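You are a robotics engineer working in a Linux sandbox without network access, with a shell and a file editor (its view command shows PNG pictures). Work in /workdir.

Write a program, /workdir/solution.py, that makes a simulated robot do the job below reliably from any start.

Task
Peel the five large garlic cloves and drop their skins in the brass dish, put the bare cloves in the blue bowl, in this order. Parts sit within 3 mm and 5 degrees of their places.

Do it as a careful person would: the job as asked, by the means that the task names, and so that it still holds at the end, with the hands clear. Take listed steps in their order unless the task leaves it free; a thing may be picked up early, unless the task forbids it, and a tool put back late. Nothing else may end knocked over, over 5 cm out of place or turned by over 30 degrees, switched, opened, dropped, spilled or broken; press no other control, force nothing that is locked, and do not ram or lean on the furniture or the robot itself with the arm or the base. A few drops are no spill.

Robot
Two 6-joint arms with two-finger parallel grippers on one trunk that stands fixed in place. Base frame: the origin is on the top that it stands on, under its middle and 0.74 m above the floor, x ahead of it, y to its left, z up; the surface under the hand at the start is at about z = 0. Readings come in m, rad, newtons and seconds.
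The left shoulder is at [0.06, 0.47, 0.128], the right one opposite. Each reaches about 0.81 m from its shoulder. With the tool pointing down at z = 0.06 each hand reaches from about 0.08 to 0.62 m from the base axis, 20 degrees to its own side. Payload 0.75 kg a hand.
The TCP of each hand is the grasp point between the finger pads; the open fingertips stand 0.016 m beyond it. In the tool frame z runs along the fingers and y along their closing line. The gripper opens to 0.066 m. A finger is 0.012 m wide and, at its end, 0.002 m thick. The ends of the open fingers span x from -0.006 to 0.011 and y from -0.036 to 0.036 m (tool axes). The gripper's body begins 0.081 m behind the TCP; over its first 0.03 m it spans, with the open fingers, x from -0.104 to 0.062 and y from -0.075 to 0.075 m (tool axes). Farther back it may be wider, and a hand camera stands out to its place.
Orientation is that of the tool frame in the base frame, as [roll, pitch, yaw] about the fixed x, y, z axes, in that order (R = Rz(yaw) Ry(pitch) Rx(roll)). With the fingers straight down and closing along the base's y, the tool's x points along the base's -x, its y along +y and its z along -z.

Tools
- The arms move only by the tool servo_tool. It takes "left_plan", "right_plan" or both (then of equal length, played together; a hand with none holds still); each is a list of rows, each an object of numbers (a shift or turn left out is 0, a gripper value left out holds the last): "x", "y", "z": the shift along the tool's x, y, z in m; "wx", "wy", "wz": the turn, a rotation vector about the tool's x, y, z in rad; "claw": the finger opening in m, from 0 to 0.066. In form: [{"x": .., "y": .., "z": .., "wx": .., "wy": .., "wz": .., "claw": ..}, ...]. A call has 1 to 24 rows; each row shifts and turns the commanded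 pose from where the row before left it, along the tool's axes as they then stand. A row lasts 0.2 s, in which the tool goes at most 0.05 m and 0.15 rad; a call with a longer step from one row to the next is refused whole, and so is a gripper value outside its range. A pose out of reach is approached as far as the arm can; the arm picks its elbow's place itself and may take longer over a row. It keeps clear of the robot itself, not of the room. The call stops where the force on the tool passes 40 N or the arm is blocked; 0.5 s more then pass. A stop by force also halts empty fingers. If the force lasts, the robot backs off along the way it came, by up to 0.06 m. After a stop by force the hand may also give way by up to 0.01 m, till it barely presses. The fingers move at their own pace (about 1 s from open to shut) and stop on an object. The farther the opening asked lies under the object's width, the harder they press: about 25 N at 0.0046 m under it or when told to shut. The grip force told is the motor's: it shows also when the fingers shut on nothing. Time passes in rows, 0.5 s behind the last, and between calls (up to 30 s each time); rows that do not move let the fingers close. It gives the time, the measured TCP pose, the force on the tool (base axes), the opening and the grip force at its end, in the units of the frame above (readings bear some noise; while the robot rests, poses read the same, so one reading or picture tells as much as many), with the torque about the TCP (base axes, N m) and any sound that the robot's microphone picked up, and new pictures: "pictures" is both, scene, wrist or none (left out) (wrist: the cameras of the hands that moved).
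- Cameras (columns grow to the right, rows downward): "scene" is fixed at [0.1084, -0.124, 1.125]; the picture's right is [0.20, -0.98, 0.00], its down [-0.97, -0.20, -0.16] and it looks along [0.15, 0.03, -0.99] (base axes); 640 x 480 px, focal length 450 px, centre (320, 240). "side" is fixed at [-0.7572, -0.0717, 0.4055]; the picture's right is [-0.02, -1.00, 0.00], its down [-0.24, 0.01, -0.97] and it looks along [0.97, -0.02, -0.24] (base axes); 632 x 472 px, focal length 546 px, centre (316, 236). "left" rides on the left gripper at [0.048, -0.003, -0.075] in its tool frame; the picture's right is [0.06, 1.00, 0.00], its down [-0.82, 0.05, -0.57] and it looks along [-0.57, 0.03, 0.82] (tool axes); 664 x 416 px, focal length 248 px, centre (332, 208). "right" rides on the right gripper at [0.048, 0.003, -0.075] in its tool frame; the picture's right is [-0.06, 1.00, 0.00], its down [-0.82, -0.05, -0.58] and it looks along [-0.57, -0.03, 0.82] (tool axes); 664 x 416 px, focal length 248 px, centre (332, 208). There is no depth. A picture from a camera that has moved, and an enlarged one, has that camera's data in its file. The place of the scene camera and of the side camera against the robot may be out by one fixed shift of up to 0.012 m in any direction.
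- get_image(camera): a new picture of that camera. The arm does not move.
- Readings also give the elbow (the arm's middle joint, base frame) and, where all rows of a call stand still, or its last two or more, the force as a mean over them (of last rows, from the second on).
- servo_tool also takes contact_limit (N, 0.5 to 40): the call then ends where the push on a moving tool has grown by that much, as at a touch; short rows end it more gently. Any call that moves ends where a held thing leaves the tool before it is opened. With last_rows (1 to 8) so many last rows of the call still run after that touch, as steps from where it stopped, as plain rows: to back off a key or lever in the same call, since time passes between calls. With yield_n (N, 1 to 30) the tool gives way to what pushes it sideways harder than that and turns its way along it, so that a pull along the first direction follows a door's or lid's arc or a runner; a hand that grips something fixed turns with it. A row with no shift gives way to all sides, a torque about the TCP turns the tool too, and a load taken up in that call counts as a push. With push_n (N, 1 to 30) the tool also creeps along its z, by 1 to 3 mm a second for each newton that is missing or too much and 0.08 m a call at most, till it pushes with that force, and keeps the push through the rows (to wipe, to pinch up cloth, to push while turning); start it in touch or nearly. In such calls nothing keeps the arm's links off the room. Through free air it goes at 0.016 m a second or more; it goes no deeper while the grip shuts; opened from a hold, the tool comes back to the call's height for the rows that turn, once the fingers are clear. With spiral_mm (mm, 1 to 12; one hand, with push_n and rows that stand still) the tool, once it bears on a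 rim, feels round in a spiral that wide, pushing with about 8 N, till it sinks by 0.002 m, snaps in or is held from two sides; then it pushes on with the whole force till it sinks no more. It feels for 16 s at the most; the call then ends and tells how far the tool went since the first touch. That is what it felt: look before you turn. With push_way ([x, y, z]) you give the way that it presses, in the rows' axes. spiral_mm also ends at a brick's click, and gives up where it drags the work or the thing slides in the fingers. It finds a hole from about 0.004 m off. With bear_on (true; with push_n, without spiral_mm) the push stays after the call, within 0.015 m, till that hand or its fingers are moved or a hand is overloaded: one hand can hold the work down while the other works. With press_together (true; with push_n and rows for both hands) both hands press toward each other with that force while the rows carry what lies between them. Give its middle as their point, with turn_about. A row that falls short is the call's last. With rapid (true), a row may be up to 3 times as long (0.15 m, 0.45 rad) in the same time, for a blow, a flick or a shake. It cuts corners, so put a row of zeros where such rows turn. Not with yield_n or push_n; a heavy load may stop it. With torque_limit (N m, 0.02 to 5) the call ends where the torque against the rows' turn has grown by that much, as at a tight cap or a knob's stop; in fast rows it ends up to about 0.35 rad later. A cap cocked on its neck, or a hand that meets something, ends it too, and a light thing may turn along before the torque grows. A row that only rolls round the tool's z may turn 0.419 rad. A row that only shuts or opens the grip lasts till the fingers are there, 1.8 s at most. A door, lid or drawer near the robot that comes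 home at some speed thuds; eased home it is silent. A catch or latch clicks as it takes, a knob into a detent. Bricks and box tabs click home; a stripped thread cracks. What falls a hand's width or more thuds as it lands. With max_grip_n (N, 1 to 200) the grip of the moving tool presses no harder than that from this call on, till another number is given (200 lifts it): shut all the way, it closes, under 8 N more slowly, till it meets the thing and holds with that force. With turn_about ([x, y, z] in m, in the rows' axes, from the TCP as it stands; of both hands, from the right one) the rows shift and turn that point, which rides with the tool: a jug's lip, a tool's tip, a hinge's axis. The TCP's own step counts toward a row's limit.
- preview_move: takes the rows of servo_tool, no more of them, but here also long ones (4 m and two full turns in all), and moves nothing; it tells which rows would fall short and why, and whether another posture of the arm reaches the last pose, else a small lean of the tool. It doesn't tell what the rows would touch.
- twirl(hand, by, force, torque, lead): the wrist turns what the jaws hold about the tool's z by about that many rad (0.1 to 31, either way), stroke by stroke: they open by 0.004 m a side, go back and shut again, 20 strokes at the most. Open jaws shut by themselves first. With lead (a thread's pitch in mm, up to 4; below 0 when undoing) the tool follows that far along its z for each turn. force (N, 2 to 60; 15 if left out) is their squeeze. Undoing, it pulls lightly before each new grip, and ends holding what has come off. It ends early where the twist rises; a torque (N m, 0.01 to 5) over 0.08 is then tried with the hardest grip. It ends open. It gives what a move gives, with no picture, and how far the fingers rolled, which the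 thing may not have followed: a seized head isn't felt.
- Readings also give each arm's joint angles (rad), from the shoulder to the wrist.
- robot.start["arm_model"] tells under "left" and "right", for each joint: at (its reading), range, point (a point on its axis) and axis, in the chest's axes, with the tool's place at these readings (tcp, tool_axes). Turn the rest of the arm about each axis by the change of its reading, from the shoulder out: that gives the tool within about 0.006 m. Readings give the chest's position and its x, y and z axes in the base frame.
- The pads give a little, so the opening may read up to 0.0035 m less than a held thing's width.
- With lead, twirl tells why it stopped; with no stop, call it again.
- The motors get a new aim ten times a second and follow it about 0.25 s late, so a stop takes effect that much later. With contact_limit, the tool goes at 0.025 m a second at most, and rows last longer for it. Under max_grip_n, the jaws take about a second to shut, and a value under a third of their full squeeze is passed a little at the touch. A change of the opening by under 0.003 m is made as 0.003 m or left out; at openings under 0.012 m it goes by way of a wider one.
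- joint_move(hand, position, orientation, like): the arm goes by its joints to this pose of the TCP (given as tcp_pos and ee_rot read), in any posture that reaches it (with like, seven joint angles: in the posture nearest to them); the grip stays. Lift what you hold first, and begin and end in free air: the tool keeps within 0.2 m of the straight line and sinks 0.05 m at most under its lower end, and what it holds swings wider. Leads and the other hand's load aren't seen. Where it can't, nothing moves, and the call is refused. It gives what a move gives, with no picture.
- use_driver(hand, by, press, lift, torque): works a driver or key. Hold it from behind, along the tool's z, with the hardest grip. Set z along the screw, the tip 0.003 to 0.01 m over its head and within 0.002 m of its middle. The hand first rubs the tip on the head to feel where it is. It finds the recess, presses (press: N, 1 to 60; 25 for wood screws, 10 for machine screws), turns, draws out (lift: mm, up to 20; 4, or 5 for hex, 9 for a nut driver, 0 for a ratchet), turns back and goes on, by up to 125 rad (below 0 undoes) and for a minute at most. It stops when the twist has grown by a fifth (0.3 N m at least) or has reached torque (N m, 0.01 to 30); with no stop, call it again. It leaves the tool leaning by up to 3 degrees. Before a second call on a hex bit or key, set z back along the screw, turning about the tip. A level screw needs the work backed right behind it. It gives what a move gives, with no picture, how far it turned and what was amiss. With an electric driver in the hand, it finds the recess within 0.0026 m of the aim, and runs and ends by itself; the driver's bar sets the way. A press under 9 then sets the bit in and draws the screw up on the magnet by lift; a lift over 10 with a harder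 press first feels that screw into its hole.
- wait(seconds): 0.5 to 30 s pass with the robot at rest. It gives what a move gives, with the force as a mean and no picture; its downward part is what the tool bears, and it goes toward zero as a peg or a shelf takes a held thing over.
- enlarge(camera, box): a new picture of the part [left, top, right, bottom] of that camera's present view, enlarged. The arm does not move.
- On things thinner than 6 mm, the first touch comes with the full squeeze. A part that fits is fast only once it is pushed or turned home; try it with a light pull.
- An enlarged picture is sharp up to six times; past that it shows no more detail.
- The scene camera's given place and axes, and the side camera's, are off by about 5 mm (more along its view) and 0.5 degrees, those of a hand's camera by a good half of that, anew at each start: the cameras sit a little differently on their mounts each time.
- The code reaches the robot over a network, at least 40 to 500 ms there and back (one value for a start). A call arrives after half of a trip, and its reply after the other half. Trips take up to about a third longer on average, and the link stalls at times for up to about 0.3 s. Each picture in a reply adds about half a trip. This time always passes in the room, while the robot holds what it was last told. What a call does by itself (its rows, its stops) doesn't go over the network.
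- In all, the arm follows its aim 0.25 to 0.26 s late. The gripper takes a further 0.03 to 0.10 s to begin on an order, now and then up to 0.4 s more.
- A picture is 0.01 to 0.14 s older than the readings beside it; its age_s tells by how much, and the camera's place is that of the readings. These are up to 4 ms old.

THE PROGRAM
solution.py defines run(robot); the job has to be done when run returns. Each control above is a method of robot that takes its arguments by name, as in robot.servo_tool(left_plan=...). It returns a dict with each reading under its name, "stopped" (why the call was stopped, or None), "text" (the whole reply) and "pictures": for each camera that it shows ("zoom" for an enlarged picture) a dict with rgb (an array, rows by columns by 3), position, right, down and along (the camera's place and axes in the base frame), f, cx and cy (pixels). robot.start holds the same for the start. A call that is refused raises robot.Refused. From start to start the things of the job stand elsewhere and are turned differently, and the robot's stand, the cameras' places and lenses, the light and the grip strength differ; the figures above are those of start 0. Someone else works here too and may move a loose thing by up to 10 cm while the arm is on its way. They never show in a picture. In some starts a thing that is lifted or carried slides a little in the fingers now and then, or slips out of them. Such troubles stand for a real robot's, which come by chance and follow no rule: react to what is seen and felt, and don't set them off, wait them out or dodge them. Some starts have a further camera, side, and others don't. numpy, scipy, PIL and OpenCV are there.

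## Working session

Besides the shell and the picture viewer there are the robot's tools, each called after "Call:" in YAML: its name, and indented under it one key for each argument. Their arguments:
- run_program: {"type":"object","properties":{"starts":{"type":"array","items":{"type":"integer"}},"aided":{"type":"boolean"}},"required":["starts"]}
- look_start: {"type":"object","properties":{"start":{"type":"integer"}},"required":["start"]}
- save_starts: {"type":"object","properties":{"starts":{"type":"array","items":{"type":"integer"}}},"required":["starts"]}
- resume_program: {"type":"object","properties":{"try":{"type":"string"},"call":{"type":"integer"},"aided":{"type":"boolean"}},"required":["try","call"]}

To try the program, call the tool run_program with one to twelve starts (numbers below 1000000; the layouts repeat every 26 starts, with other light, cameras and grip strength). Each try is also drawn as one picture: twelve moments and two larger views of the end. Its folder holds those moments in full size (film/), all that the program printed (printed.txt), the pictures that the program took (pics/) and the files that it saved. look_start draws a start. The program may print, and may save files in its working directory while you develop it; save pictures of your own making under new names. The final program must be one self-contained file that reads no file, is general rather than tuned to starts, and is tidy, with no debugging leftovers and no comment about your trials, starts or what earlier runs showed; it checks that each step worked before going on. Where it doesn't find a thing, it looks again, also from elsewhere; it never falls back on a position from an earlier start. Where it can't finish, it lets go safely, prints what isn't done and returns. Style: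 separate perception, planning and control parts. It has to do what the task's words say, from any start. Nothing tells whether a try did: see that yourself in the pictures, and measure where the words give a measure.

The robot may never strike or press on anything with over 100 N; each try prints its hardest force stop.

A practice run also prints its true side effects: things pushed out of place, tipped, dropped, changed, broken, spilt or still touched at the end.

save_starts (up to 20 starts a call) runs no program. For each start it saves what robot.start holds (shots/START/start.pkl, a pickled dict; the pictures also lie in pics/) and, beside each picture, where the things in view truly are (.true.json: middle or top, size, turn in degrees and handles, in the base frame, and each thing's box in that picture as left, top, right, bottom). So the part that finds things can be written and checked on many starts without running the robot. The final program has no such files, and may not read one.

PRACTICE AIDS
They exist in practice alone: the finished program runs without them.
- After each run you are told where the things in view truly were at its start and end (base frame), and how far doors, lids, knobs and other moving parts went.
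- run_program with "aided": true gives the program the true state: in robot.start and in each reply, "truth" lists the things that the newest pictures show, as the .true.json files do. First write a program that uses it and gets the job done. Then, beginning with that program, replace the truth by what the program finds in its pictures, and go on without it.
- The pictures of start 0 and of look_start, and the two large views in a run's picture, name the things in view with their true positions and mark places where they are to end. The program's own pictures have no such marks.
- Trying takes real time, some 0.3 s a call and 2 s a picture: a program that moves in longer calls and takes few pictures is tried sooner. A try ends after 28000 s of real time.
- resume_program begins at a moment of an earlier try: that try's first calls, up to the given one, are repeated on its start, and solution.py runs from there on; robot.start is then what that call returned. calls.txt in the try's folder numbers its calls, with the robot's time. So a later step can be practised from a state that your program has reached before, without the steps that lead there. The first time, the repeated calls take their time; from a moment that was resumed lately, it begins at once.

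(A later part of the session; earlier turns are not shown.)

```bash
cd /workdir && ls && wc -l src/* dev.py && cat src/a_head.py src/b_shapes.py
```

```text
__pycache__
base0.py
build.sh
dev.py
dl.py
exp.py
fitfing.py
fitshape.py
fitshape2.py
lg.sh
lib.py
mont.py
pics
runs
shots
solution.py
src
start0
t1.py
t2.py
t3.py
t4.py
vis0.py
w
   89 src/a_head.py
  107 src/b_shapes.py
  319 src/c_vision.py
  210 src/d_plan.py
  150 src/e_arm.py
  293 src/f_job.py
   67 dev.py
 1235 total
"""Peel five garlic cloves with two arms.

The left hand holds a clove by its bare root end, the right hand pinches the skin's tail, draws the
skin off and drops it in the brass dish. The bare cloves wait on the plate until all skins are in
the dish, and then go into the blue bowl.

The fixed camera tells roughly where things are. Each grip is then guided by the camera of the hand
that grips, by fitting the clove's outline, because the joint readings are too coarse for it.
"""
from contextlib import suppress
from dataclasses import dataclass, replace
from functools import cache
from itertools import islice

import cv2
import numpy as np
from scipy import ndimage
from scipy.optimize import least_squares
from scipy.spatial import Delaunay, KDTree
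from scipy.spatial.transform import Rotation

UP = np.array([0.0, 0.0, 1.0])


class Trouble(Exception):
    """A step did not work; the message says which."""


# ======================================================================================
# Geometry
# ======================================================================================

def unit(v):
    return np.asarray(v, float) / np.linalg.norm(v)


def turn(rotvec):
    return Rotation.from_rotvec(rotvec).as_matrix()


def turn_of(matrix):
    return Rotation.from_matrix(matrix).as_rotvec()


def heading(azimuth):
    return np.array([np.cos(azimuth), np.sin(azimuth), 0.0])


def azimuth_of(v):
    return float(np.arctan2(v[1], v[0]))


def wrapped(angle):
    return (angle + np.pi) % (2 * np.pi) - np.pi


def at_height(p, z):
    return np.array([p[0], p[1], z])


def apart(a, b):
    """Distance seen from above."""
    return float(np.hypot(a[0] - b[0], a[1] - b[1]))


@dataclass(frozen=True)
class Pose:
    p: np.ndarray
    R: np.ndarray

    def __matmul__(self, other):
        return Pose(self.p + self.R @ other.p, self.R @ other.R)

    def inverse(self):
        return Pose(-self.R.T @ self.p, self.R.T)

    def place(self, points):
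        return np.asarray(points, float) @ self.R.T + self.p

    def shifted(self, by):
        return Pose(self.p + by, self.R)


def tool_axes(azimuth, lean=0.0):
    """Fingers down, the camera side facing `azimuth`; with `lean` the fingers point that way too."""
    x = heading(azimuth)
    return np.column_stack([x, np.cross(-UP, x), -UP]) @ turn([0.0, lean, 0.0])


# ======================================================================================
# What is known of the things and of the fingers
# ======================================================================================

CLOVES = 5
COUNTER = np.array([[-0.06, -0.60], [0.66, 0.58]])     # its least and greatest x and y


def rings(profile, section):
    """Points of a body along x, from (station, radius) in mm and a section's Fourier terms."""
    angle = np.arange(20) * np.pi / 10
    bulge = 1 + sum(c * np.cos(k * angle) + s * np.sin(k * angle) for k, c, s in section)
    return 1e-3 * np.array([[x, r * b * np.sin(a), r * b * np.cos(a)]
                            for x, r in profile for a, b in zip(angle, bulge)])


# A clove's frame starts at its root end; x runs to the tail and z is up while it lies.
SECTION = ((2, -0.055, 0.055), (3, 0.06, 0.005))
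ROOT_END = rings(((-0.1, 3.5), (1.5, 6.15), (4, 7.9), (8.5, 9.1), (13, 9.4)), SECTION)
FLESH_TIP = rings(((13, 9.3), (18.5, 8.6), (23.5, 7.0), (28, 4.9), (35.5, 1.0)), SECTION)
SKIN_BELLY = rings(((13, 9.45), (18.5, 9.08), (23.5, 7.56), (28, 5.47)), SECTION)
SKIN_NECK = rings(((28, 5.47), (33, 2.7), (36.2, 1.46)), SECTION)
TAIL = np.vstack([rings(((36.2, 2.25),), ((2, 0.11, 0.16),)), rings(((44, 1.7),), ((2, -0.4, 0.05),)),
                  rings(((51.9, 1.47),), ((2, -0.22, -0.05),))])
BELLY = np.array([0.018, 0.0, 0.0])     # a point inside every kind of piece
BELLY_HEIGHT = 0.008                    # how high it is above what the piece lies on
LYING_DROOP = np.radians(11.3)


@dataclass(frozen=True, eq=False)
class Kind:
    """A clove in its skin, a bare clove or an empty skin, as convex parts of each material."""
    name: str
    flesh: tuple
    skin: tuple

    @property
    def parts(self):
        return self.flesh + self.skin


WHOLE = Kind("unpeeled clove", (ROOT_END,), (SKIN_BELLY, SKIN_NECK, TAIL))
BARE = Kind("bare clove", (ROOT_END, FLESH_TIP), ())
SKIN = Kind("skin", (), (SKIN_BELLY, SKIN_NECK, TAIL))


@dataclass(frozen=True)
class Piece:
    kind: Kind
    pose: Pose

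    @staticmethod
    def lying(kind, belly, azimuth):
        R = turn(azimuth * UP) @ turn([0.0, LYING_DROOP, 0.0])
        return Piece(kind, Pose(belly - R @ BELLY, R))

    @property
    def belly(self):
        return self.pose.place(BELLY)

    @property
    def axis(self):
        return self.pose.R[:, 0]

    @property
    def points(self):
        return self.pose.place(np.vstack(self.kind.parts))

    def at(self, station):
        return self.pose.place([station, 0.0, 0.0])

    def carried(self, frame):
        return Piece(self.kind, frame @ self.pose)


@dataclass(frozen=True)
class Vessel:
    name: str
    material: str
    radius: float
    rim: float          # heights above the counter
    floor: float
    room: float         # radius of the floor


PLATE = Vessel("plate", "steel", 0.105, 0.014, 0.003, 0.087)
BOWL = Vessel("blue bowl", "blue", 0.0915, 0.080, 0.005, 0.050)
DISH = Vessel("brass dish", "brass", 0.068, 0.041, 0.004, 0.048)

TIP_Z = 0.0155                          # the fingertips' end, in the tool frame
TIP_NEAR, TIP_FAR = 0.0089, -0.0012     # their corners along the tool's x


def fingertip_edges(gap):
    """Points on the outline of both fingertips as the hand's camera sees it, and their tangents."""
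    points, tangents = [], []
    for side in (-1, 1):
        y = gap / 2 - 0.0001
        corners = np.array([[TIP_NEAR + 0.0026, y + 0.0084, TIP_Z - 0.014], [TIP_NEAR, y + 0.0015, TIP_Z],
                            [TIP_NEAR, y, TIP_Z], [TIP_FAR, y, TIP_Z],
                            [TIP_FAR - 0.0049, y + 0.00135, TIP_Z - 0.014]]) * [1, side, 1]
        for a, b, count in zip(corners, corners[1:], (14, 2, 8, 14)):
            points.append(a + np.linspace(0.15, 0.85, count)[:, None] * (b - a))
            tangents.append(np.tile(unit(a - b) * side, (count, 1)))
    return np.vstack(points), np.vstack(tangents)
```

```bash
cd /workdir && cat src/c_vision.py
```

```text
# ======================================================================================
# Perception
# ======================================================================================

@dataclass(frozen=True)
class View:
    """A picture with its camera; the pose's axes are the picture's right, down and along.

    `tint` is how the counter looks to this camera. All colours are judged against it.
    """
    rgb: np.ndarray
    pose: Pose
    f: float
    centre: np.ndarray
    tint: np.ndarray = None

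    @staticmethod
    def of(picture, tint=None):
        axes = np.column_stack([picture[k] for k in ("right", "down", "along")])
        pose = Pose(np.array(picture["position"], float), Rotation.from_matrix(axes).as_matrix())
        view = View(np.asarray(picture["rgb"]), pose, picture["f"], np.array([picture["cx"], picture["cy"]]))
        return replace(view, tint=counter_tint(view) if tint is None else tint)

    @property
    def size(self):
        return np.array(self.rgb.shape[1::-1])

    def depth(self, points):
        return (points - self.pose.p) @ self.pose.R[:, 2]

    def project(self, points):
        local = (np.asarray(points, float) - self.pose.p) @ self.pose.R
        return self.centre + self.f * local[..., :2] / np.maximum(local[..., 2:], 1e-3)

    def rays(self, pixels):
        flat = (np.asarray(pixels, float) - self.centre) / self.f
        return np.concatenate([flat, np.ones_like(flat[..., :1])], -1) @ self.pose.R.T

    def shows(self, points):
        pixels = self.project(points)
        return np.all((pixels >= 0) & (pixels <= self.size), axis=-1)

    def box_around(self, points, margin):
        """A box of the picture's proportions around the points, inside the picture."""
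        pixels = np.clip(self.project(points), 0, self.size)
        low, high = pixels.min(0) - margin, pixels.max(0) + margin
        size = self.size * np.clip(np.max((high - low) / self.size), 1 / 6, 0.98)
        corner = np.clip((low + high - size) / 2, 0, self.size - size)
        return [int(round(v)) for v in np.r_[corner, corner + size]]

    def silhouette(self, parts, pose):
        mask = np.zeros(self.rgb.shape[:2], np.uint8)
        for part in parts:
            corners = np.clip(self.project(pose.place(part)), -5000, 5000)
            cv2.fillConvexPoly(mask, cv2.convexHull(corners.astype(np.int32)), 1)
        return mask > 0


def sample(image, pixels):
    x, y = (np.atleast_2d(pixels[..., k] - 0.5).astype(np.float32) for k in (0, 1))
    values = cv2.remap(image, x, y, cv2.INTER_LINEAR, borderMode=cv2.BORDER_REPLICATE)
    return values.reshape(pixels.shape[:-1] + image.shape[2:])


def blurred(image, sigma):
    return cv2.GaussianBlur(image.astype(np.float32), (0, 0), sigma)


def grown(mask, by):
    """The mask with its edge moved outward by so many pixels, or inward if that is below zero."""
    if by < 0:
        return ~grown(~mask, -by)
    return cv2.distanceTransform((~mask).astype(np.uint8), cv2.DIST_L2, 5) <= by


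def chroma(rgb):
    """Per pixel: log(red / green), log(green / blue) and brightness."""
    smooth = blurred(rgb, 1.2)
    log = np.log(smooth + 6)
    return np.dstack([log[..., 0] - log[..., 1], log[..., 1] - log[..., 2], smooth.mean(2)])


def level_grid(low, high, cell, z):
    axes = [np.arange(a, b, cell) for a, b in zip(low, high)]
    return np.stack(np.meshgrid(*axes, [z], indexing="ij"), -1)[:, :, 0]


def counter_tint(view):
    grid = level_grid((0.0, -0.5), (0.56, 0.5), 0.008, 0.0)
    values = sample(chroma(view.rgb), view.project(grid[view.shows(grid)]))
    return np.median(values[values[:, 2] > 0.6 * np.percentile(values[:, 2], 75)], axis=0)


class Colours:
    """Masks of the materials in one picture."""

    def __init__(self, view):
        values = chroma(view.rgb)
        red, yellow = values[..., 0] - view.tint[0], values[..., 1] - view.tint[1]
        light = values[..., 2] / view.tint[2]
        self.dark = light < 0.5
        self.blue = (red < -0.3) & (yellow < -0.2)
        self.brass = (yellow > 0.45) & (red > 0.05)
        self.skin = (red - 0.4 * yellow > 0.125) & (red > 0.05) & (yellow < 0.15) & (light > 0.25)
        self.flesh = (yellow - red > 0.11) & (yellow > 0.05) & (yellow < 0.45) & (light > 0.25)


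class Chart:
    """Redraws the counter as from straight above, true to scale on one level."""

    def __init__(self, view, level, cell):
        coarse = level_grid(*COUNTER, 0.01, level)
        shown = coarse[view.shows(coarse)] if view.shows(coarse).any() else coarse[0]
        self.points = level_grid(shown.min(0)[:2] - 0.01, shown.max(0)[:2] + 0.01, cell, level)
        self.pixels, self.shown = view.project(self.points), view.shows(self.points)
        self.pixels_per_cell = cell * view.f / np.abs(view.depth(shown)).min()

    def image(self, image):
        return sample(blurred(image, 0.3 * self.pixels_per_cell), self.pixels)

    def mask(self, mask):
        return (self.image(mask) > 0.5) & self.shown


def find_vessel(view, vessel):
    """The middle of a vessel's floor, found by its round edge; None if it is not in view."""
    cell = 0.002
    chart, colours = Chart(view, vessel.rim, cell), Colours(view)
    log = np.log(chart.image(view.rgb.mean(2)) + 8)
    smooth = cv2.medianBlur(np.abs(blurred(log, 0.7) - blurred(log, 1.6)), 5) < 0.012
    smooth = grown(grown(smooth, -2), 2)
    if vessel is PLATE:
        material, radius = smooth & chart.mask(~(colours.dark | colours.blue | colours.brass)), vessel.room
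    else:
        material, radius = chart.mask(getattr(colours, vessel.material)), vessel.radius
    hidden = (~chart.shown | grown(smooth & chart.mask(colours.dark), 3)
              | grown(grown(chart.mask(colours.skin | colours.flesh), -1.5), 5))
    evidence = np.where(material, 1.0, np.where(hidden, 0.0, -1.0)).astype(np.float32)
    offsets = cell * np.arange(-60, 61)
    beyond = np.hypot(offsets, offsets[:, None]) - radius
    inner, outer = (cv2.filter2D(evidence, -1, (ring / ring.sum()).astype(np.float32), borderType=cv2.BORDER_CONSTANT)
                    for ring in ((-0.035 < beyond) & (beyond < 0), (0 < beyond) & (beyond < 0.025)))
    best = np.unravel_index(np.argmax(inner - outer), inner.shape)
    find_vessel.dbg=(inner[best],outer[best],evidence)
    return at_height(chart.points[best], vessel.floor) if inner[best] > 0.3 and outer[best] < -0.3 else None


@cache
def footprint(kind):
    """Points spread evenly over a lying piece, from its belly, and what each shows: 0 flesh, 1 skin, 2 either."""
    grid = level_grid((0.0, -0.011), (0.055, 0.012), 0.0022, 0.0).reshape(-1, 3)
    inside = np.any([Delaunay(part[:, :2]).find_simplex(grid[:, :2]) >= 0 for part in kind.parts], axis=0)
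    stations = grid[inside, 0]
    if kind is WHOLE:
        material = np.select([stations < 0.010, stations > 0.018], [0, 1], 2)
    else:
        material = np.full(len(stations), int(kind is SKIN))
    return grid[inside] - BELLY, material


def best_footprint(masks, cell):
    """The footprint that explains most of the masks: its match, kind, azimuth, belly's cell and all its cells."""
    spots = np.argwhere(grown(masks[2], -0.002 / cell))
    spots = spots[spots.sum(1) % 2 == 0]
    azimuths = np.radians(np.arange(0, 360, 7.5))
    most, best = -np.inf, (0.0, None, None, None, None)
    for kind in (WHOLE, BARE, SKIN) if len(spots) else ():
        points, material = footprint(kind)
        offsets = np.round(points @ turn(-azimuths[:, None] * UP) / cell).astype(int)[..., :2]
        hits = np.array([masks[material, spots[:, :1] + o[:, 0], spots[:, 1:] + o[:, 1]].sum(1) for o in offsets])
        k, spot = np.unravel_index(ndimage.gaussian_filter1d(hits * 1.0, 1, axis=0, mode="wrap").argmax(), hits.shape)
        gain = hits[k, spot] - 0.3 * len(points)
        if gain > most:
            most, best = gain, (hits[k, spot] / len(points), kind, azimuths[k], spots[spot], spots[spot] + offsets[k])
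    return best


def find_pieces(view, floor=PLATE.floor):
    """The cloves and skins that lie in view."""
    cell, pad = 0.001, 36
    chart, colours = Chart(view, floor + BELLY_HEIGHT, cell), Colours(view)
    flesh, skin = (mask & ~grown(grown(grown(mask, 2), -27), 35)      # without patches too large for pieces
                   for mask in (chart.mask(colours.flesh), chart.mask(colours.skin)))
    masks = np.array([flesh, skin, grown(grown(flesh | skin, 1.5), -1.5)])
    labels, _ = ndimage.label(grown(grown(masks[2], -3.5), 22))
    pieces = []
    for label, box in enumerate(ndimage.find_objects(labels), 1):
        left = np.pad(masks[:, box[0], box[1]] & (labels[box] == label), ((0, 0), (pad, pad), (pad, pad)))
        while True:
            match, kind, azimuth, spot, cells = best_footprint(left, cell)
            if match < 0.62:
                break
            pieces.append(Piece.lying(kind, chart.points[box][0, 0] + cell * np.r_[spot - pad, 0], azimuth))
            find_pieces.dbg.append(round(match,2))
            taken = np.zeros(left.shape[1:], bool)
            taken[tuple(cells.T)] = True
            left &= ~grown(taken, 2.5)
    return pieces
find_pieces.dbg=[]


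def outline_points(view, mask, count=150):
    """Sub-pixel points on a blob's edge, denser where it bends, and a point just outside each."""
    contours, _ = cv2.findContours(mask.astype(np.uint8), cv2.RETR_EXTERNAL, cv2.CHAIN_APPROX_NONE)
    edge = ndimage.gaussian_filter1d(max(contours, key=len)[:, 0] + 0.5, 1.5, axis=0, mode="wrap")
    along = ndimage.gaussian_filter1d(edge, 3.0, axis=0, order=1, mode="wrap")
    outward = np.c_[-along[:, 1], along[:, 0]] / (np.linalg.norm(along, axis=1)[:, None] + 1e-9)
    share = np.cumsum(np.linalg.norm(outward - np.roll(outward, 1, 0), axis=1) + 25 / len(edge))
    keep = np.unique(np.searchsorted(share, np.linspace(0, share[-1], count, endpoint=False)))
    edge, outward = edge[keep], outward[keep]
    steps = np.arange(-3, 4.01, 0.5)
    profile = sample(blurred(view.rgb, 0.8), edge[:, None] + steps[:, None] * outward[:, None])
    change = profile[:, 2:] - profile[:, :-2]
    grey = change.mean(2)
    weight = (grey ** 2 + 9 * ((change - grey[..., None]) ** 2).sum(2)) ** 2 + 1e-9
    return edge + outward * (weight @ steps[1:-1] / weight.sum(1))[:, None], edge + 4 * outward


def distance_to_outline(pixels, view, parts, pose):
    """Signed distance in pixels to the outline of a shape that is made of convex parts."""
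    distances = []
    for part in parts:
        corners = view.project(pose.place(part))
        hull = corners[cv2.convexHull(corners.astype(np.float32), returnPoints=False)[:, 0]]
        side = np.roll(hull, -1, 0) - hull
        normal = np.c_[side[:, 1], -side[:, 0]] / (np.linalg.norm(side, axis=1)[:, None] + 1e-12)
        distances.append((pixels @ normal.T - (normal * hull).sum(1)).max(1))
    return np.min(distances, axis=0)


def fit_outline(view, edge, doubtful, guess, expected, turn_doubt, scales):
    """The pose whose outline lies on the edge points, and the misfit in m.

    `expected` is what is known beforehand: its axes are right within `turn_doubt` (rad, about each).
    Doubtful points may be the edge of a finger in front, so they count only near or outside the outline.
    """
    depth, parts = view.depth(expected.belly), expected.kind.parts
    mm_per_pixel = 1e3 * depth / view.f

    def pose_of(x):
        R = expected.pose.R @ turn(x[3:] * 0.05)
        return Pose(guess.place(BELLY) + view.pose.R @ x[:3] * 1e-3 - R @ BELLY, R)

    def residuals(x, used, scale):
        pose = pose_of(x)
        off = distance_to_outline(edge[used], view, parts, pose) * mm_per_pixel / scale
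        prior = np.r_[x[3:] * 0.05 / turn_doubt, (view.depth(pose.place(BELLY)) - depth) / 0.012]
        return np.r_[np.sign(off) * np.sqrt(np.log1p(off ** 2)), 1.5 * prior]

    x = np.r_[np.zeros(3), turn_of(expected.pose.R.T @ guess.R) / 0.05]
    used = ~doubtful if np.mean(doubtful) < 0.6 else np.ones_like(doubtful)
    for scale in scales:
        x = x + least_squares(lambda d: residuals(x + d, used, scale), np.zeros(6), max_nfev=25, ftol=1e-4).x
        off = distance_to_outline(edge, view, parts, pose_of(x)) * mm_per_pixel
        used = ~doubtful | (off > -0.6)
    return pose_of(x), 1e-3 * np.median(np.abs(off[used])) if used.any() else np.inf


def measure(view, expected, slack, turn_doubt):
    """The piece fitted closely to its outline; None if no such piece is within `slack` of its expected place."""
    kind, colours = expected.kind, Colours(view)
    pixels_per_mm = 1e-3 * view.f / view.depth(expected.belly)
    coloured = colours.flesh & bool(kind.flesh) | colours.skin & bool(kind.skin)
    coloured = grown(ndimage.binary_fill_holes(grown(coloured, 0.6 * pixels_per_mm)), -1.2 * pixels_per_mm)
    coloured = grown(coloured, 0.6 * pixels_per_mm)
    pose = expected.pose
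    for reach, scales in ((slack, (2.0, 0.7)), (0.002, (0.7, 0.3))):
        shape = view.silhouette(kind.parts, pose)
        labels, _ = ndimage.label(coloured & grown(shape, 1e3 * reach * pixels_per_mm))
        areas = np.bincount(labels.ravel(), minlength=2)[1:]
        if not shape.any() or areas.max() < 0.35 * shape.sum():
            return None
        blob = labels == areas.argmax() + 1
        if reach == slack:
            found, wanted = (view.rays(np.argwhere(mask).mean(0)[::-1]) for mask in (blob, shape))
            pose = pose.shifted((found - wanted) * view.depth(expected.belly))
        edge, outside = outline_points(view, blob)
        real = np.all((outside > 1) & (outside < view.size - 1), axis=1) & (sample(np.float32(coloured), outside) < 0.5)
        if real.sum() < 25:
            return None
        doubtful = sample(np.float32(colours.dark), outside[real]) > 0.5
        pose, misfit = fit_outline(view, edge[real], doubtful, pose, expected, np.array(turn_doubt), scales)
    body, colour = (kind.skin, colours.skin) if kind.skin else (kind.flesh, colours.flesh)
    body = view.silhouette(body, pose) & (colour | ~colours.dark)
    measure.dbg=(pose,edge[real],misfit,colour[body].sum()/max(body.sum(),1))
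    return Piece(kind, pose) if misfit < 0.0006 and colour[body].sum() > 0.65 * body.sum() else None


def fit_mount(view, gap):
    """Corrects a hand camera's pose (in the tool frame) so that the fingertips lie where it sees them."""
    points, tangents = fingertip_edges(gap)
    across = view.project(points + 1e-3 * tangents) - view.project(points)
    outward = np.c_[across[:, 1], -across[:, 0]] / np.linalg.norm(across, axis=1)[:, None]
    grey = blurred(view.rgb, 1.0).mean(2)
    light = np.log(grey + 8)
    offset = np.zeros(3)
    for span, step, reach in ((0.012, 0.0008, 4), (0.001, 0.0002, 2)):
        axis = np.arange(-span, span + 1e-9, step)
        offsets = offset + np.stack(np.meshgrid(axis, axis, axis), -1).reshape(-1, 3)
        pixels = view.project(points + offsets[:, None])
        contrast = sample(light, pixels + reach * outward) - sample(light, pixels - reach * outward)
        scores = np.clip(contrast, -0.3, 0.7).mean(1)
        offset = offsets[scores.argmax()]
    steps = np.arange(-5, 5.1, 0.5)
    pixels = view.project(points + offset)
    profile = sample(grey, pixels[:, None] + steps[:, None] * outward[:, None])
    weight = np.maximum(profile[:, 2:] - profile[:, :-2], 0) ** 4 + 1e-9
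    seen = pixels + outward * (weight @ steps[1:-1] / weight.sum(1))[:, None]

    def mount_of(x):
        return Pose(view.pose.p - offset - 1e-3 * x[:3], view.pose.R @ turn([0, 0, 0.01 * x[3]]))

    def residuals(x):
        return np.r_[((seen - replace(view, pose=mount_of(x)).project(points)) * outward).sum(1), 0.3 * x]

    fit = least_squares(residuals, np.zeros(4), loss="cauchy", f_scale=0.7)
    return mount_of(fit.x), scores.max() > 0.3 and np.median(np.abs(fit.fun)) < 0.8
```

```bash
cd /workdir && cat src/d_plan.py src/e_arm.py
```

```text
# ======================================================================================
# Planning
# ======================================================================================

TRAVEL_Z = 0.12                     # the fingertips and what they hold clear every rim
LEANS = np.radians([0, 12, 24, 36])
PEEL_LEAN = np.radians(35)
PEEL_POSE = Pose(np.array([0.40, 0.03, TRAVEL_Z]), tool_axes(-np.pi / 2, PEEL_LEAN))
PAD = np.array([0.003, 0.0, 0.009])     # where the pads bear, in the tool frame
PAD_EDGE = 0.0102                       # the pads' edge there, along the tool's x
ROOT_GRIP = 0.0115                      # that edge's station on a clove, just short of the skin
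TAIL_GRIP = 0.040
HAND_DISCS = np.array([[-0.105, 0.0, -0.11], [-0.06, 0.0, -0.11], [0.0, -0.045, -0.09], [0.0, 0.045, -0.09],
                       [0.035, 0.0, -0.09]])       # with a radius of 0.03 they cover the gripper's body


def rolled(pose, angle):
    return Pose(pose.p, pose.R @ turn([0, 0, angle]))


def path_between(a, b, step, more_roll=0.0):
    """Poses on the straight way from a to b, one for each row, with some more roll about the tool's z."""
    axis = np.cross(a.R[:, 2], b.R[:, 2])
    swing = axis * np.arctan2(np.linalg.norm(axis), a.R[:, 2] @ b.R[:, 2]) / (np.linalg.norm(axis) + 1e-12)
    roll = turn_of((turn(swing) @ a.R).T @ b.R)[2] + more_roll
    count = int(np.ceil(max(np.linalg.norm(b.p - a.p) / step, np.hypot(np.linalg.norm(swing), roll) / 0.14, 1e-3)))
    shares = np.arange(1, count + 1) / count
    return [rolled(Pose(a.p + t * (b.p - a.p), turn(t * swing) @ a.R), t * roll) for t in shares]


class Reach:
    """What one arm can do, from the model that the robot gives."""

    def __init__(self, start, hand):
        model = start["arm_model"][hand]
        self.moving = [k for k, (low, high) in enumerate(model["range"]) if high > low]
        chest = Pose(np.array(start["chest position"]), np.array(start["chest axes"], float).T)
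        self.zero = np.array(model["at"])[self.moving]
        self.range = np.array(model["range"])[self.moving]
        self.points = chest.place(model["point"])[self.moving]
        self.axes = np.array([unit(chest.R @ model["axis"][k]) for k in self.moving])
        self.tool = chest @ Pose(np.array(model["tcp"]), Rotation.from_matrix(np.array(model["tool_axes"]).T).as_matrix())
        self.shoulder = self.points[0]
        self.side = np.sign(self.shoulder[1])
        self.posts = ((self.shoulder, 0.07), (chest.p, 0.03))       # parts of the robot, with their radii
        self.gate = np.array([0.36, 0.28 * self.side, TRAVEL_Z])    # here the hand has room to spin
        self.rest = at_height(self.shoulder + [0.30, 0.0, 0.0], 0.2)

    def forward(self, joints):
        """The tool's pose and its Jacobian."""
        link, points, axes = Pose(np.zeros(3), np.eye(3)), [], []
        for R, point, axis in zip(turn(self.axes * (joints - self.zero)[:, None]), self.points, self.axes):
            points.append(link.place(point))
            axes.append(link.R @ axis)
            link = link @ Pose(point - R @ point, R)
        tool = link @ self.tool
        return tool, np.hstack([np.cross(axes, tool.p - np.array(points)), axes]).T

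    def follow(self, joints, poses):
        """For each pose, how far it is rolled beyond the last joint's range; None if one is out of reach."""
        overrolls = []
        for pose in poses:
            for _ in range(15):
                tool, jacobian = self.forward(joints)
                error = np.r_[pose.p - tool.p, turn_of(pose.R @ tool.R.T)]
                if np.linalg.norm(error) < 1e-3:
                    break
                joints = joints + jacobian.T @ np.linalg.solve(jacobian @ jacobian.T + 1e-5 * np.eye(6), error)
            excess = joints - np.clip(joints, self.range[:, 0] + 0.05, self.range[:, 1] - 0.05)
            if np.linalg.norm(error) > 1e-3 or np.abs(excess[:-1]).max() > 0.03:
                return None
            overrolls.append(np.sign(self.axes[-1] @ self.tool.R[:, 2]) * excess[-1])
        return overrolls

    def route(self, joints, start, target, step, spin):
        """The path to a pose, rolling the way round that the wrist allows, and no farther than it allows."""
        options = []
        for more in (0, 2 * np.pi, -2 * np.pi) if spin else (0,):
            path = path_between(start, target, step, more)
            overrolls = self.follow(joints, path)
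            if overrolls is None:
                return None
            options.append((abs(overrolls[-1]), [rolled(pose, -over) for pose, over in zip(path, overrolls)]))
            if options[-1][0] < 0.06:
                break
        return min(options, key=lambda option: option[0])[1]

    def has_room(self, pose):
        """Whether the gripper stays clear of the robot's posts and of what is behind the counter."""
        discs = pose.place(HAND_DISCS)
        return discs[:, 0].max() + 0.03 < COUNTER[1, 0] and all(
            apart(disc, post) > radius + 0.03 for disc in discs for post, radius in self.posts)

    def can_work_at(self, pose):
        above = Pose(at_height(pose.p, TRAVEL_Z) + 0.03 * self.outward(pose.p), pose.R)
        path = path_between(self.tool, above, 0.08) + [pose.shifted(0.02 * self.outward(pose.p))]
        return self.has_room(pose) and self.follow(self.zero, path) is not None

    def outward(self, point):
        return heading(azimuth_of(point - self.shoulder))

    def twist(self, pose):
        """Where the hand's camera side faces, counted from the arm's own direction."""
        return wrapped(azimuth_of(pose.R[:, 0]) - azimuth_of(pose.p - self.shoulder))

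    def upright(self, point, twist):
        return Pose(point, tool_axes(azimuth_of(point - self.shoulder) + twist))

    def leaning(self, point, azimuth, lean):
        """Tool axes with the fingers down, then tilted away from the shoulder to reach farther."""
        return turn(lean * np.cross(-UP, self.outward(point))) @ tool_axes(azimuth)


def fingertips(pose, gap):
    return pose.place([[x, y, TIP_Z] for x in (TIP_NEAR, TIP_FAR) for y in (-gap / 2, gap / 2)])


@dataclass(frozen=True)
class Grasp:
    """How a lying piece is taken: by which arm, facing its tail or its root end, and how far leaning."""
    reach: Reach
    flipped: bool
    lean: float
    opening = 0.034

    def by_root(self, piece):
        """Whether this is the grip for peeling."""
        return piece.kind is WHOLE and self.reach.side > 0 and not self.flipped and self.lean == 0

    def pose(self, piece):
        R = self.reach.leaning(piece.belly, azimuth_of(piece.axis) + np.pi * self.flipped, self.lean)
        if self.by_root(piece):
            p = piece.at(ROOT_GRIP) - R @ [PAD_EDGE, 0.0, PAD[2]]
        else:
            p = piece.at(0.018 if piece.kind is SKIN else 0.013) - R @ PAD
        floor = piece.belly[2] - BELLY_HEIGHT
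        return Pose(p + UP * max(0.0, floor + 0.001 - fingertips(Pose(p, R), self.opening)[:, 2].min()), R)


def grasps_for(piece, left, right):
    """The ways to take a piece, the best first."""
    owner = right if piece.kind is SKIN else left

    def cost(grasp):
        twist = abs(grasp.reach.twist(grasp.pose(piece)))
        return grasp.lean + 0.3 * (grasp.reach is not owner) + 0.02 * twist - grasp.by_root(piece)

    ways = [Grasp(reach, flipped, lean) for reach in (left, right) for flipped in (False, True) for lean in LEANS]
    return (grasp for grasp in sorted(ways, key=cost) if grasp.reach.can_work_at(grasp.pose(piece)))


def pinch_pose(clove, back):
    """The right hand's pose with its fingertips at the tail of a held clove, or `back` short of it."""
    R = tool_axes(azimuth_of(-clove.axis), PEEL_LEAN)
    return Pose(clove.at(TAIL_GRIP) - R @ [0.0055, 0.0, TIP_Z + back], R)


def release_poses(reach, held, middle, room, obstacles, drop):
    """Poses for letting go of a held piece over the freest parts of a round place, the best first."""
    spots = level_grid(middle[:2] - room, middle[:2] + room, 0.005, middle[2]).reshape(-1, 3)
    near = KDTree(np.vstack([obstacles[:, :2], [[9.0, 9.0]]]))
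    options = []
    for lean in LEANS:
        for twist in np.radians(np.arange(-150, 151, 30)):
            R = reach.leaning(middle, azimuth_of(middle - reach.shoulder) + twist, lean)
            hand = Pose(-R @ held.belly, R)
            outline = np.vstack([held.carried(hand).points[::7], fingertips(hand, 0.03)])
            laid = (spots[:, None] + outline)[..., :2]
            space = np.minimum(near.query(laid)[0], room - np.linalg.norm(laid - middle[:2], axis=2)).min(1)
            pose = hand.shifted(spots[space.argmax()] + UP * (drop - outline[:, 2].min()))
            options.append((lean + 0.01 * abs(twist) - 10 * min(space.max(), 0.02), pose))
        yield from (pose for _, pose in sorted(options, key=lambda option: option[0]) if reach.can_work_at(pose))
        options.clear()


@dataclass
class Scene:
    """Where the vessels stand and what lies about."""
    places: dict
    pieces: list

    def add(self, pieces):
        self.pieces += [new for new in pieces if all(apart(new.belly, old.belly) > 0.02 for old in self.pieces)]

    def holder(self, piece):
        return next((vessel for vessel, middle in self.places.items()
                     if apart(piece.belly, middle) < vessel.radius - 0.004), None)

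    def count(self, kind, vessel):
        return sum(piece.kind is kind and self.holder(piece) is vessel for piece in self.pieces)

    @property
    def missing(self):
        """How many cloves and skins are not accounted for."""
        return sum(max(0, CLOVES - sum(piece.kind is not other for piece in self.pieces)) for other in (BARE, SKIN))

    def to_do(self):
        """The pieces that need work in each of the task's two steps."""
        return ([piece for piece in self.pieces
                 if piece.kind is WHOLE or piece.kind is SKIN and self.holder(piece) is not DISH],
                [piece for piece in self.pieces if piece.kind is BARE and self.holder(piece) is not BOWL])

    def obstacles(self, vessel):
        """Points to keep away from when putting something into this vessel, or onto the counter."""
        rim = np.array([heading(angle) for angle in np.arange(0, 2 * np.pi, 0.1)])
        return np.vstack([piece.points[::3] for piece in self.pieces] + [
            middle + (other.radius + 0.3 * other.rim) * share * rim
            for other, middle in self.places.items() if other is not vessel for share in (1.0, 0.7, 0.4)])


# ======================================================================================
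# Control
# ======================================================================================

class Overhead:
    """The fixed camera above the counter."""

    def __init__(self, robot):
        self.robot = robot
        self.last = View.of(robot.start["pictures"]["scene"])

    def look(self):
        self.last = View.of(self.robot.get_image(camera="scene")["pictures"]["scene"], self.last.tint)
        return self.last

    def look_around(self, middle, reach):
        square = middle + reach * np.array([heading(k * np.pi / 4) for k in range(8)])
        reply = self.robot.enlarge(camera="scene", box=self.last.box_around(square, 0))
        return View.of(reply["pictures"]["zoom"], self.last.tint)


class Arm:
    """One arm with its gripper and camera. It keeps track of the pose that it has commanded."""

    def __init__(self, robot, hand):
        self.robot, self.hand = robot, hand
        self.reach = Reach(robot.start, hand)
        self.reading = robot.start
        self.command = self.pose
        first = View.of(robot.start["pictures"][hand])
        self.lens = replace(first, pose=self.pose.inverse() @ first.pose)
        self.held = None            # the piece between the fingers, in the tool frame
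        self.sag = 0.0              # how much higher than its true height the hand read at the last grip

    @property
    def pose(self):
        return Pose(np.array(self.reading[self.hand + "_tcp_pos"], float),
                    Rotation.from_euler("xyz", self.reading[self.hand + "_ee_rot"]).as_matrix())

    @property
    def gap(self):
        return self.reading[self.hand + "_finger_gap"]

    @property
    def joints(self):
        return np.array(self.reading[self.hand + "_joint angles"])[self.reach.moving]

    def play(self, poses, claw=None, **options):
        """Sends the poses as rows, and checks that the hand came along."""
        rows, last = [], self.command
        for pose in poses:
            for part in path_between(last, pose, 0.045):
                step, last = last.inverse() @ part, part
                rows.append(dict(zip(("x", "y", "z", "wx", "wy", "wz"), map(float, np.r_[step.p, turn_of(step.R)]))))
        if claw is not None:
            rows[0]["claw"] = float(claw)
        for first in range(0, len(rows), 24):
            try:
                self.reading = self.robot.servo_tool(**{self.hand + "_plan": rows[first:first + 24]}, **options)
            except self.robot.Refused as refusal:
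                self.command = self.pose
                raise Trouble(f"a move of the {self.hand} hand was refused: {refusal}")
            if self.reading["stopped"]:
                self.command = self.pose
                raise Trouble(f"the {self.hand} hand {self.reading['stopped']}")
        lag = self.pose.inverse() @ last
        if np.linalg.norm(lag.p) > 0.035 or np.linalg.norm(turn_of(lag.R)) > 0.15:
            self.command = self.pose
            raise Trouble(f"the {self.hand} hand did not get where it was sent")
        self.command = last

    def pause(self):
        self.play([self.command] * 3)

    def move(self, target, step=0.04, spin=False, **options):
        path = self.reach.route(self.joints, self.command, target, step, spin)
        if path is None:
            raise Trouble(f"a pose is out of the {self.hand} arm's reach")
        self.play(path, **options)

    def rise(self):
        if self.pose.p[2] < TRAVEL_Z - 0.015:
            self.move(Pose(at_height(self.command.p, TRAVEL_Z + 0.008), self.command.R), step=0.02)

    def travel(self, target, shun=(), **options):
        """Goes high to a pose, through the gate if the straight way is tight or leads over a shunned disc."""
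        self.rise()
        path = self.reach.route(self.joints, self.command, target, 0.04, spin=True)
        if path and all(self.reach.has_room(pose) and all(apart(pose.p, middle) > radius for middle, radius in shun)
                        for pose in path[:-1]):
            return self.play(path, **options)
        self.move(self.reach.upright(self.reach.gate, self.reach.twist(self.command)))
        self.move(self.reach.upright(self.reach.gate, self.reach.twist(target)), spin=True)
        self.move(target, **options)

    def park(self):
        if np.linalg.norm(self.command.p - self.reach.rest) > 0.03:
            self.travel(self.reach.upright(self.reach.rest, np.clip(self.reach.twist(self.command), -2.5, 2.5)))

    def allowed(self, target):
        """A near pose with its roll cut to what the wrist can do from here."""
        path = self.reach.route(self.joints, self.command, target, 0.08, spin=False)
        return path[-1] if path else target

    def settle(self, target, within):
        """Brings the reading near the target, against the joints' sag and friction."""
        target, unanswered = self.allowed(target), 0.0
        for _ in range(10):
            before = self.pose
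            lack = target.p - before.p
            distance = np.linalg.norm(lack)
            if distance < within and np.linalg.norm(turn_of(target.R @ before.R.T)) < 0.04:
                return
            shift = lack * max(1.0, 0.0015 / distance) if unanswered and distance > within else lack
            if unanswered > 0.012 or np.linalg.norm(self.command.p + shift - target.p) > 0.026:
                return
            self.move(Pose(self.command.p + shift, target.R @ before.R.T @ self.command.R), step=0.012)
            stuck = (self.pose.p - before.p) @ lack < 0.25 * distance ** 2
            unanswered = unanswered + np.linalg.norm(shift) if stuck else 0.0

    def grip(self, force):
        self.play([self.command] * 3, claw=0.0, max_grip_n=force)

    def open(self, gap):
        self.play([self.command] * 3, claw=gap)
        self.held = None

    def look(self, points=None, margin=0):
        """A picture of the hand's camera in the base frame, enlarged around the points if given."""
        whole = replace(self.lens, pose=self.pose @ self.lens.pose)
        if points is None:
            picture = self.robot.get_image(camera=self.hand)["pictures"][self.hand]
        else:
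            picture = self.robot.enlarge(camera=self.hand, box=whole.box_around(points, margin))["pictures"]["zoom"]
        return replace(View.of(picture, whole.tint), pose=whole.pose)

    def see(self, expected, slack, turn_doubt):
        """A close look at a piece; None if it is not about where it is expected."""
        margin = 6 + slack * self.lens.f / np.linalg.norm(expected.belly - self.pose.place(self.lens.pose.p))
        return measure(self.look(expected.points, margin), expected, slack, turn_doubt)

    def calibrate(self):
        """Finds where the camera truly sits on the hand. Tells whether the fingertips were made out."""
        view = self.look(self.pose.place(fingertip_edges(self.gap)[0]), margin=28)
        mount, found = fit_mount(replace(view, pose=self.lens.pose), self.gap)
        if found:
            self.lens = replace(self.lens, pose=mount)
        return found
```

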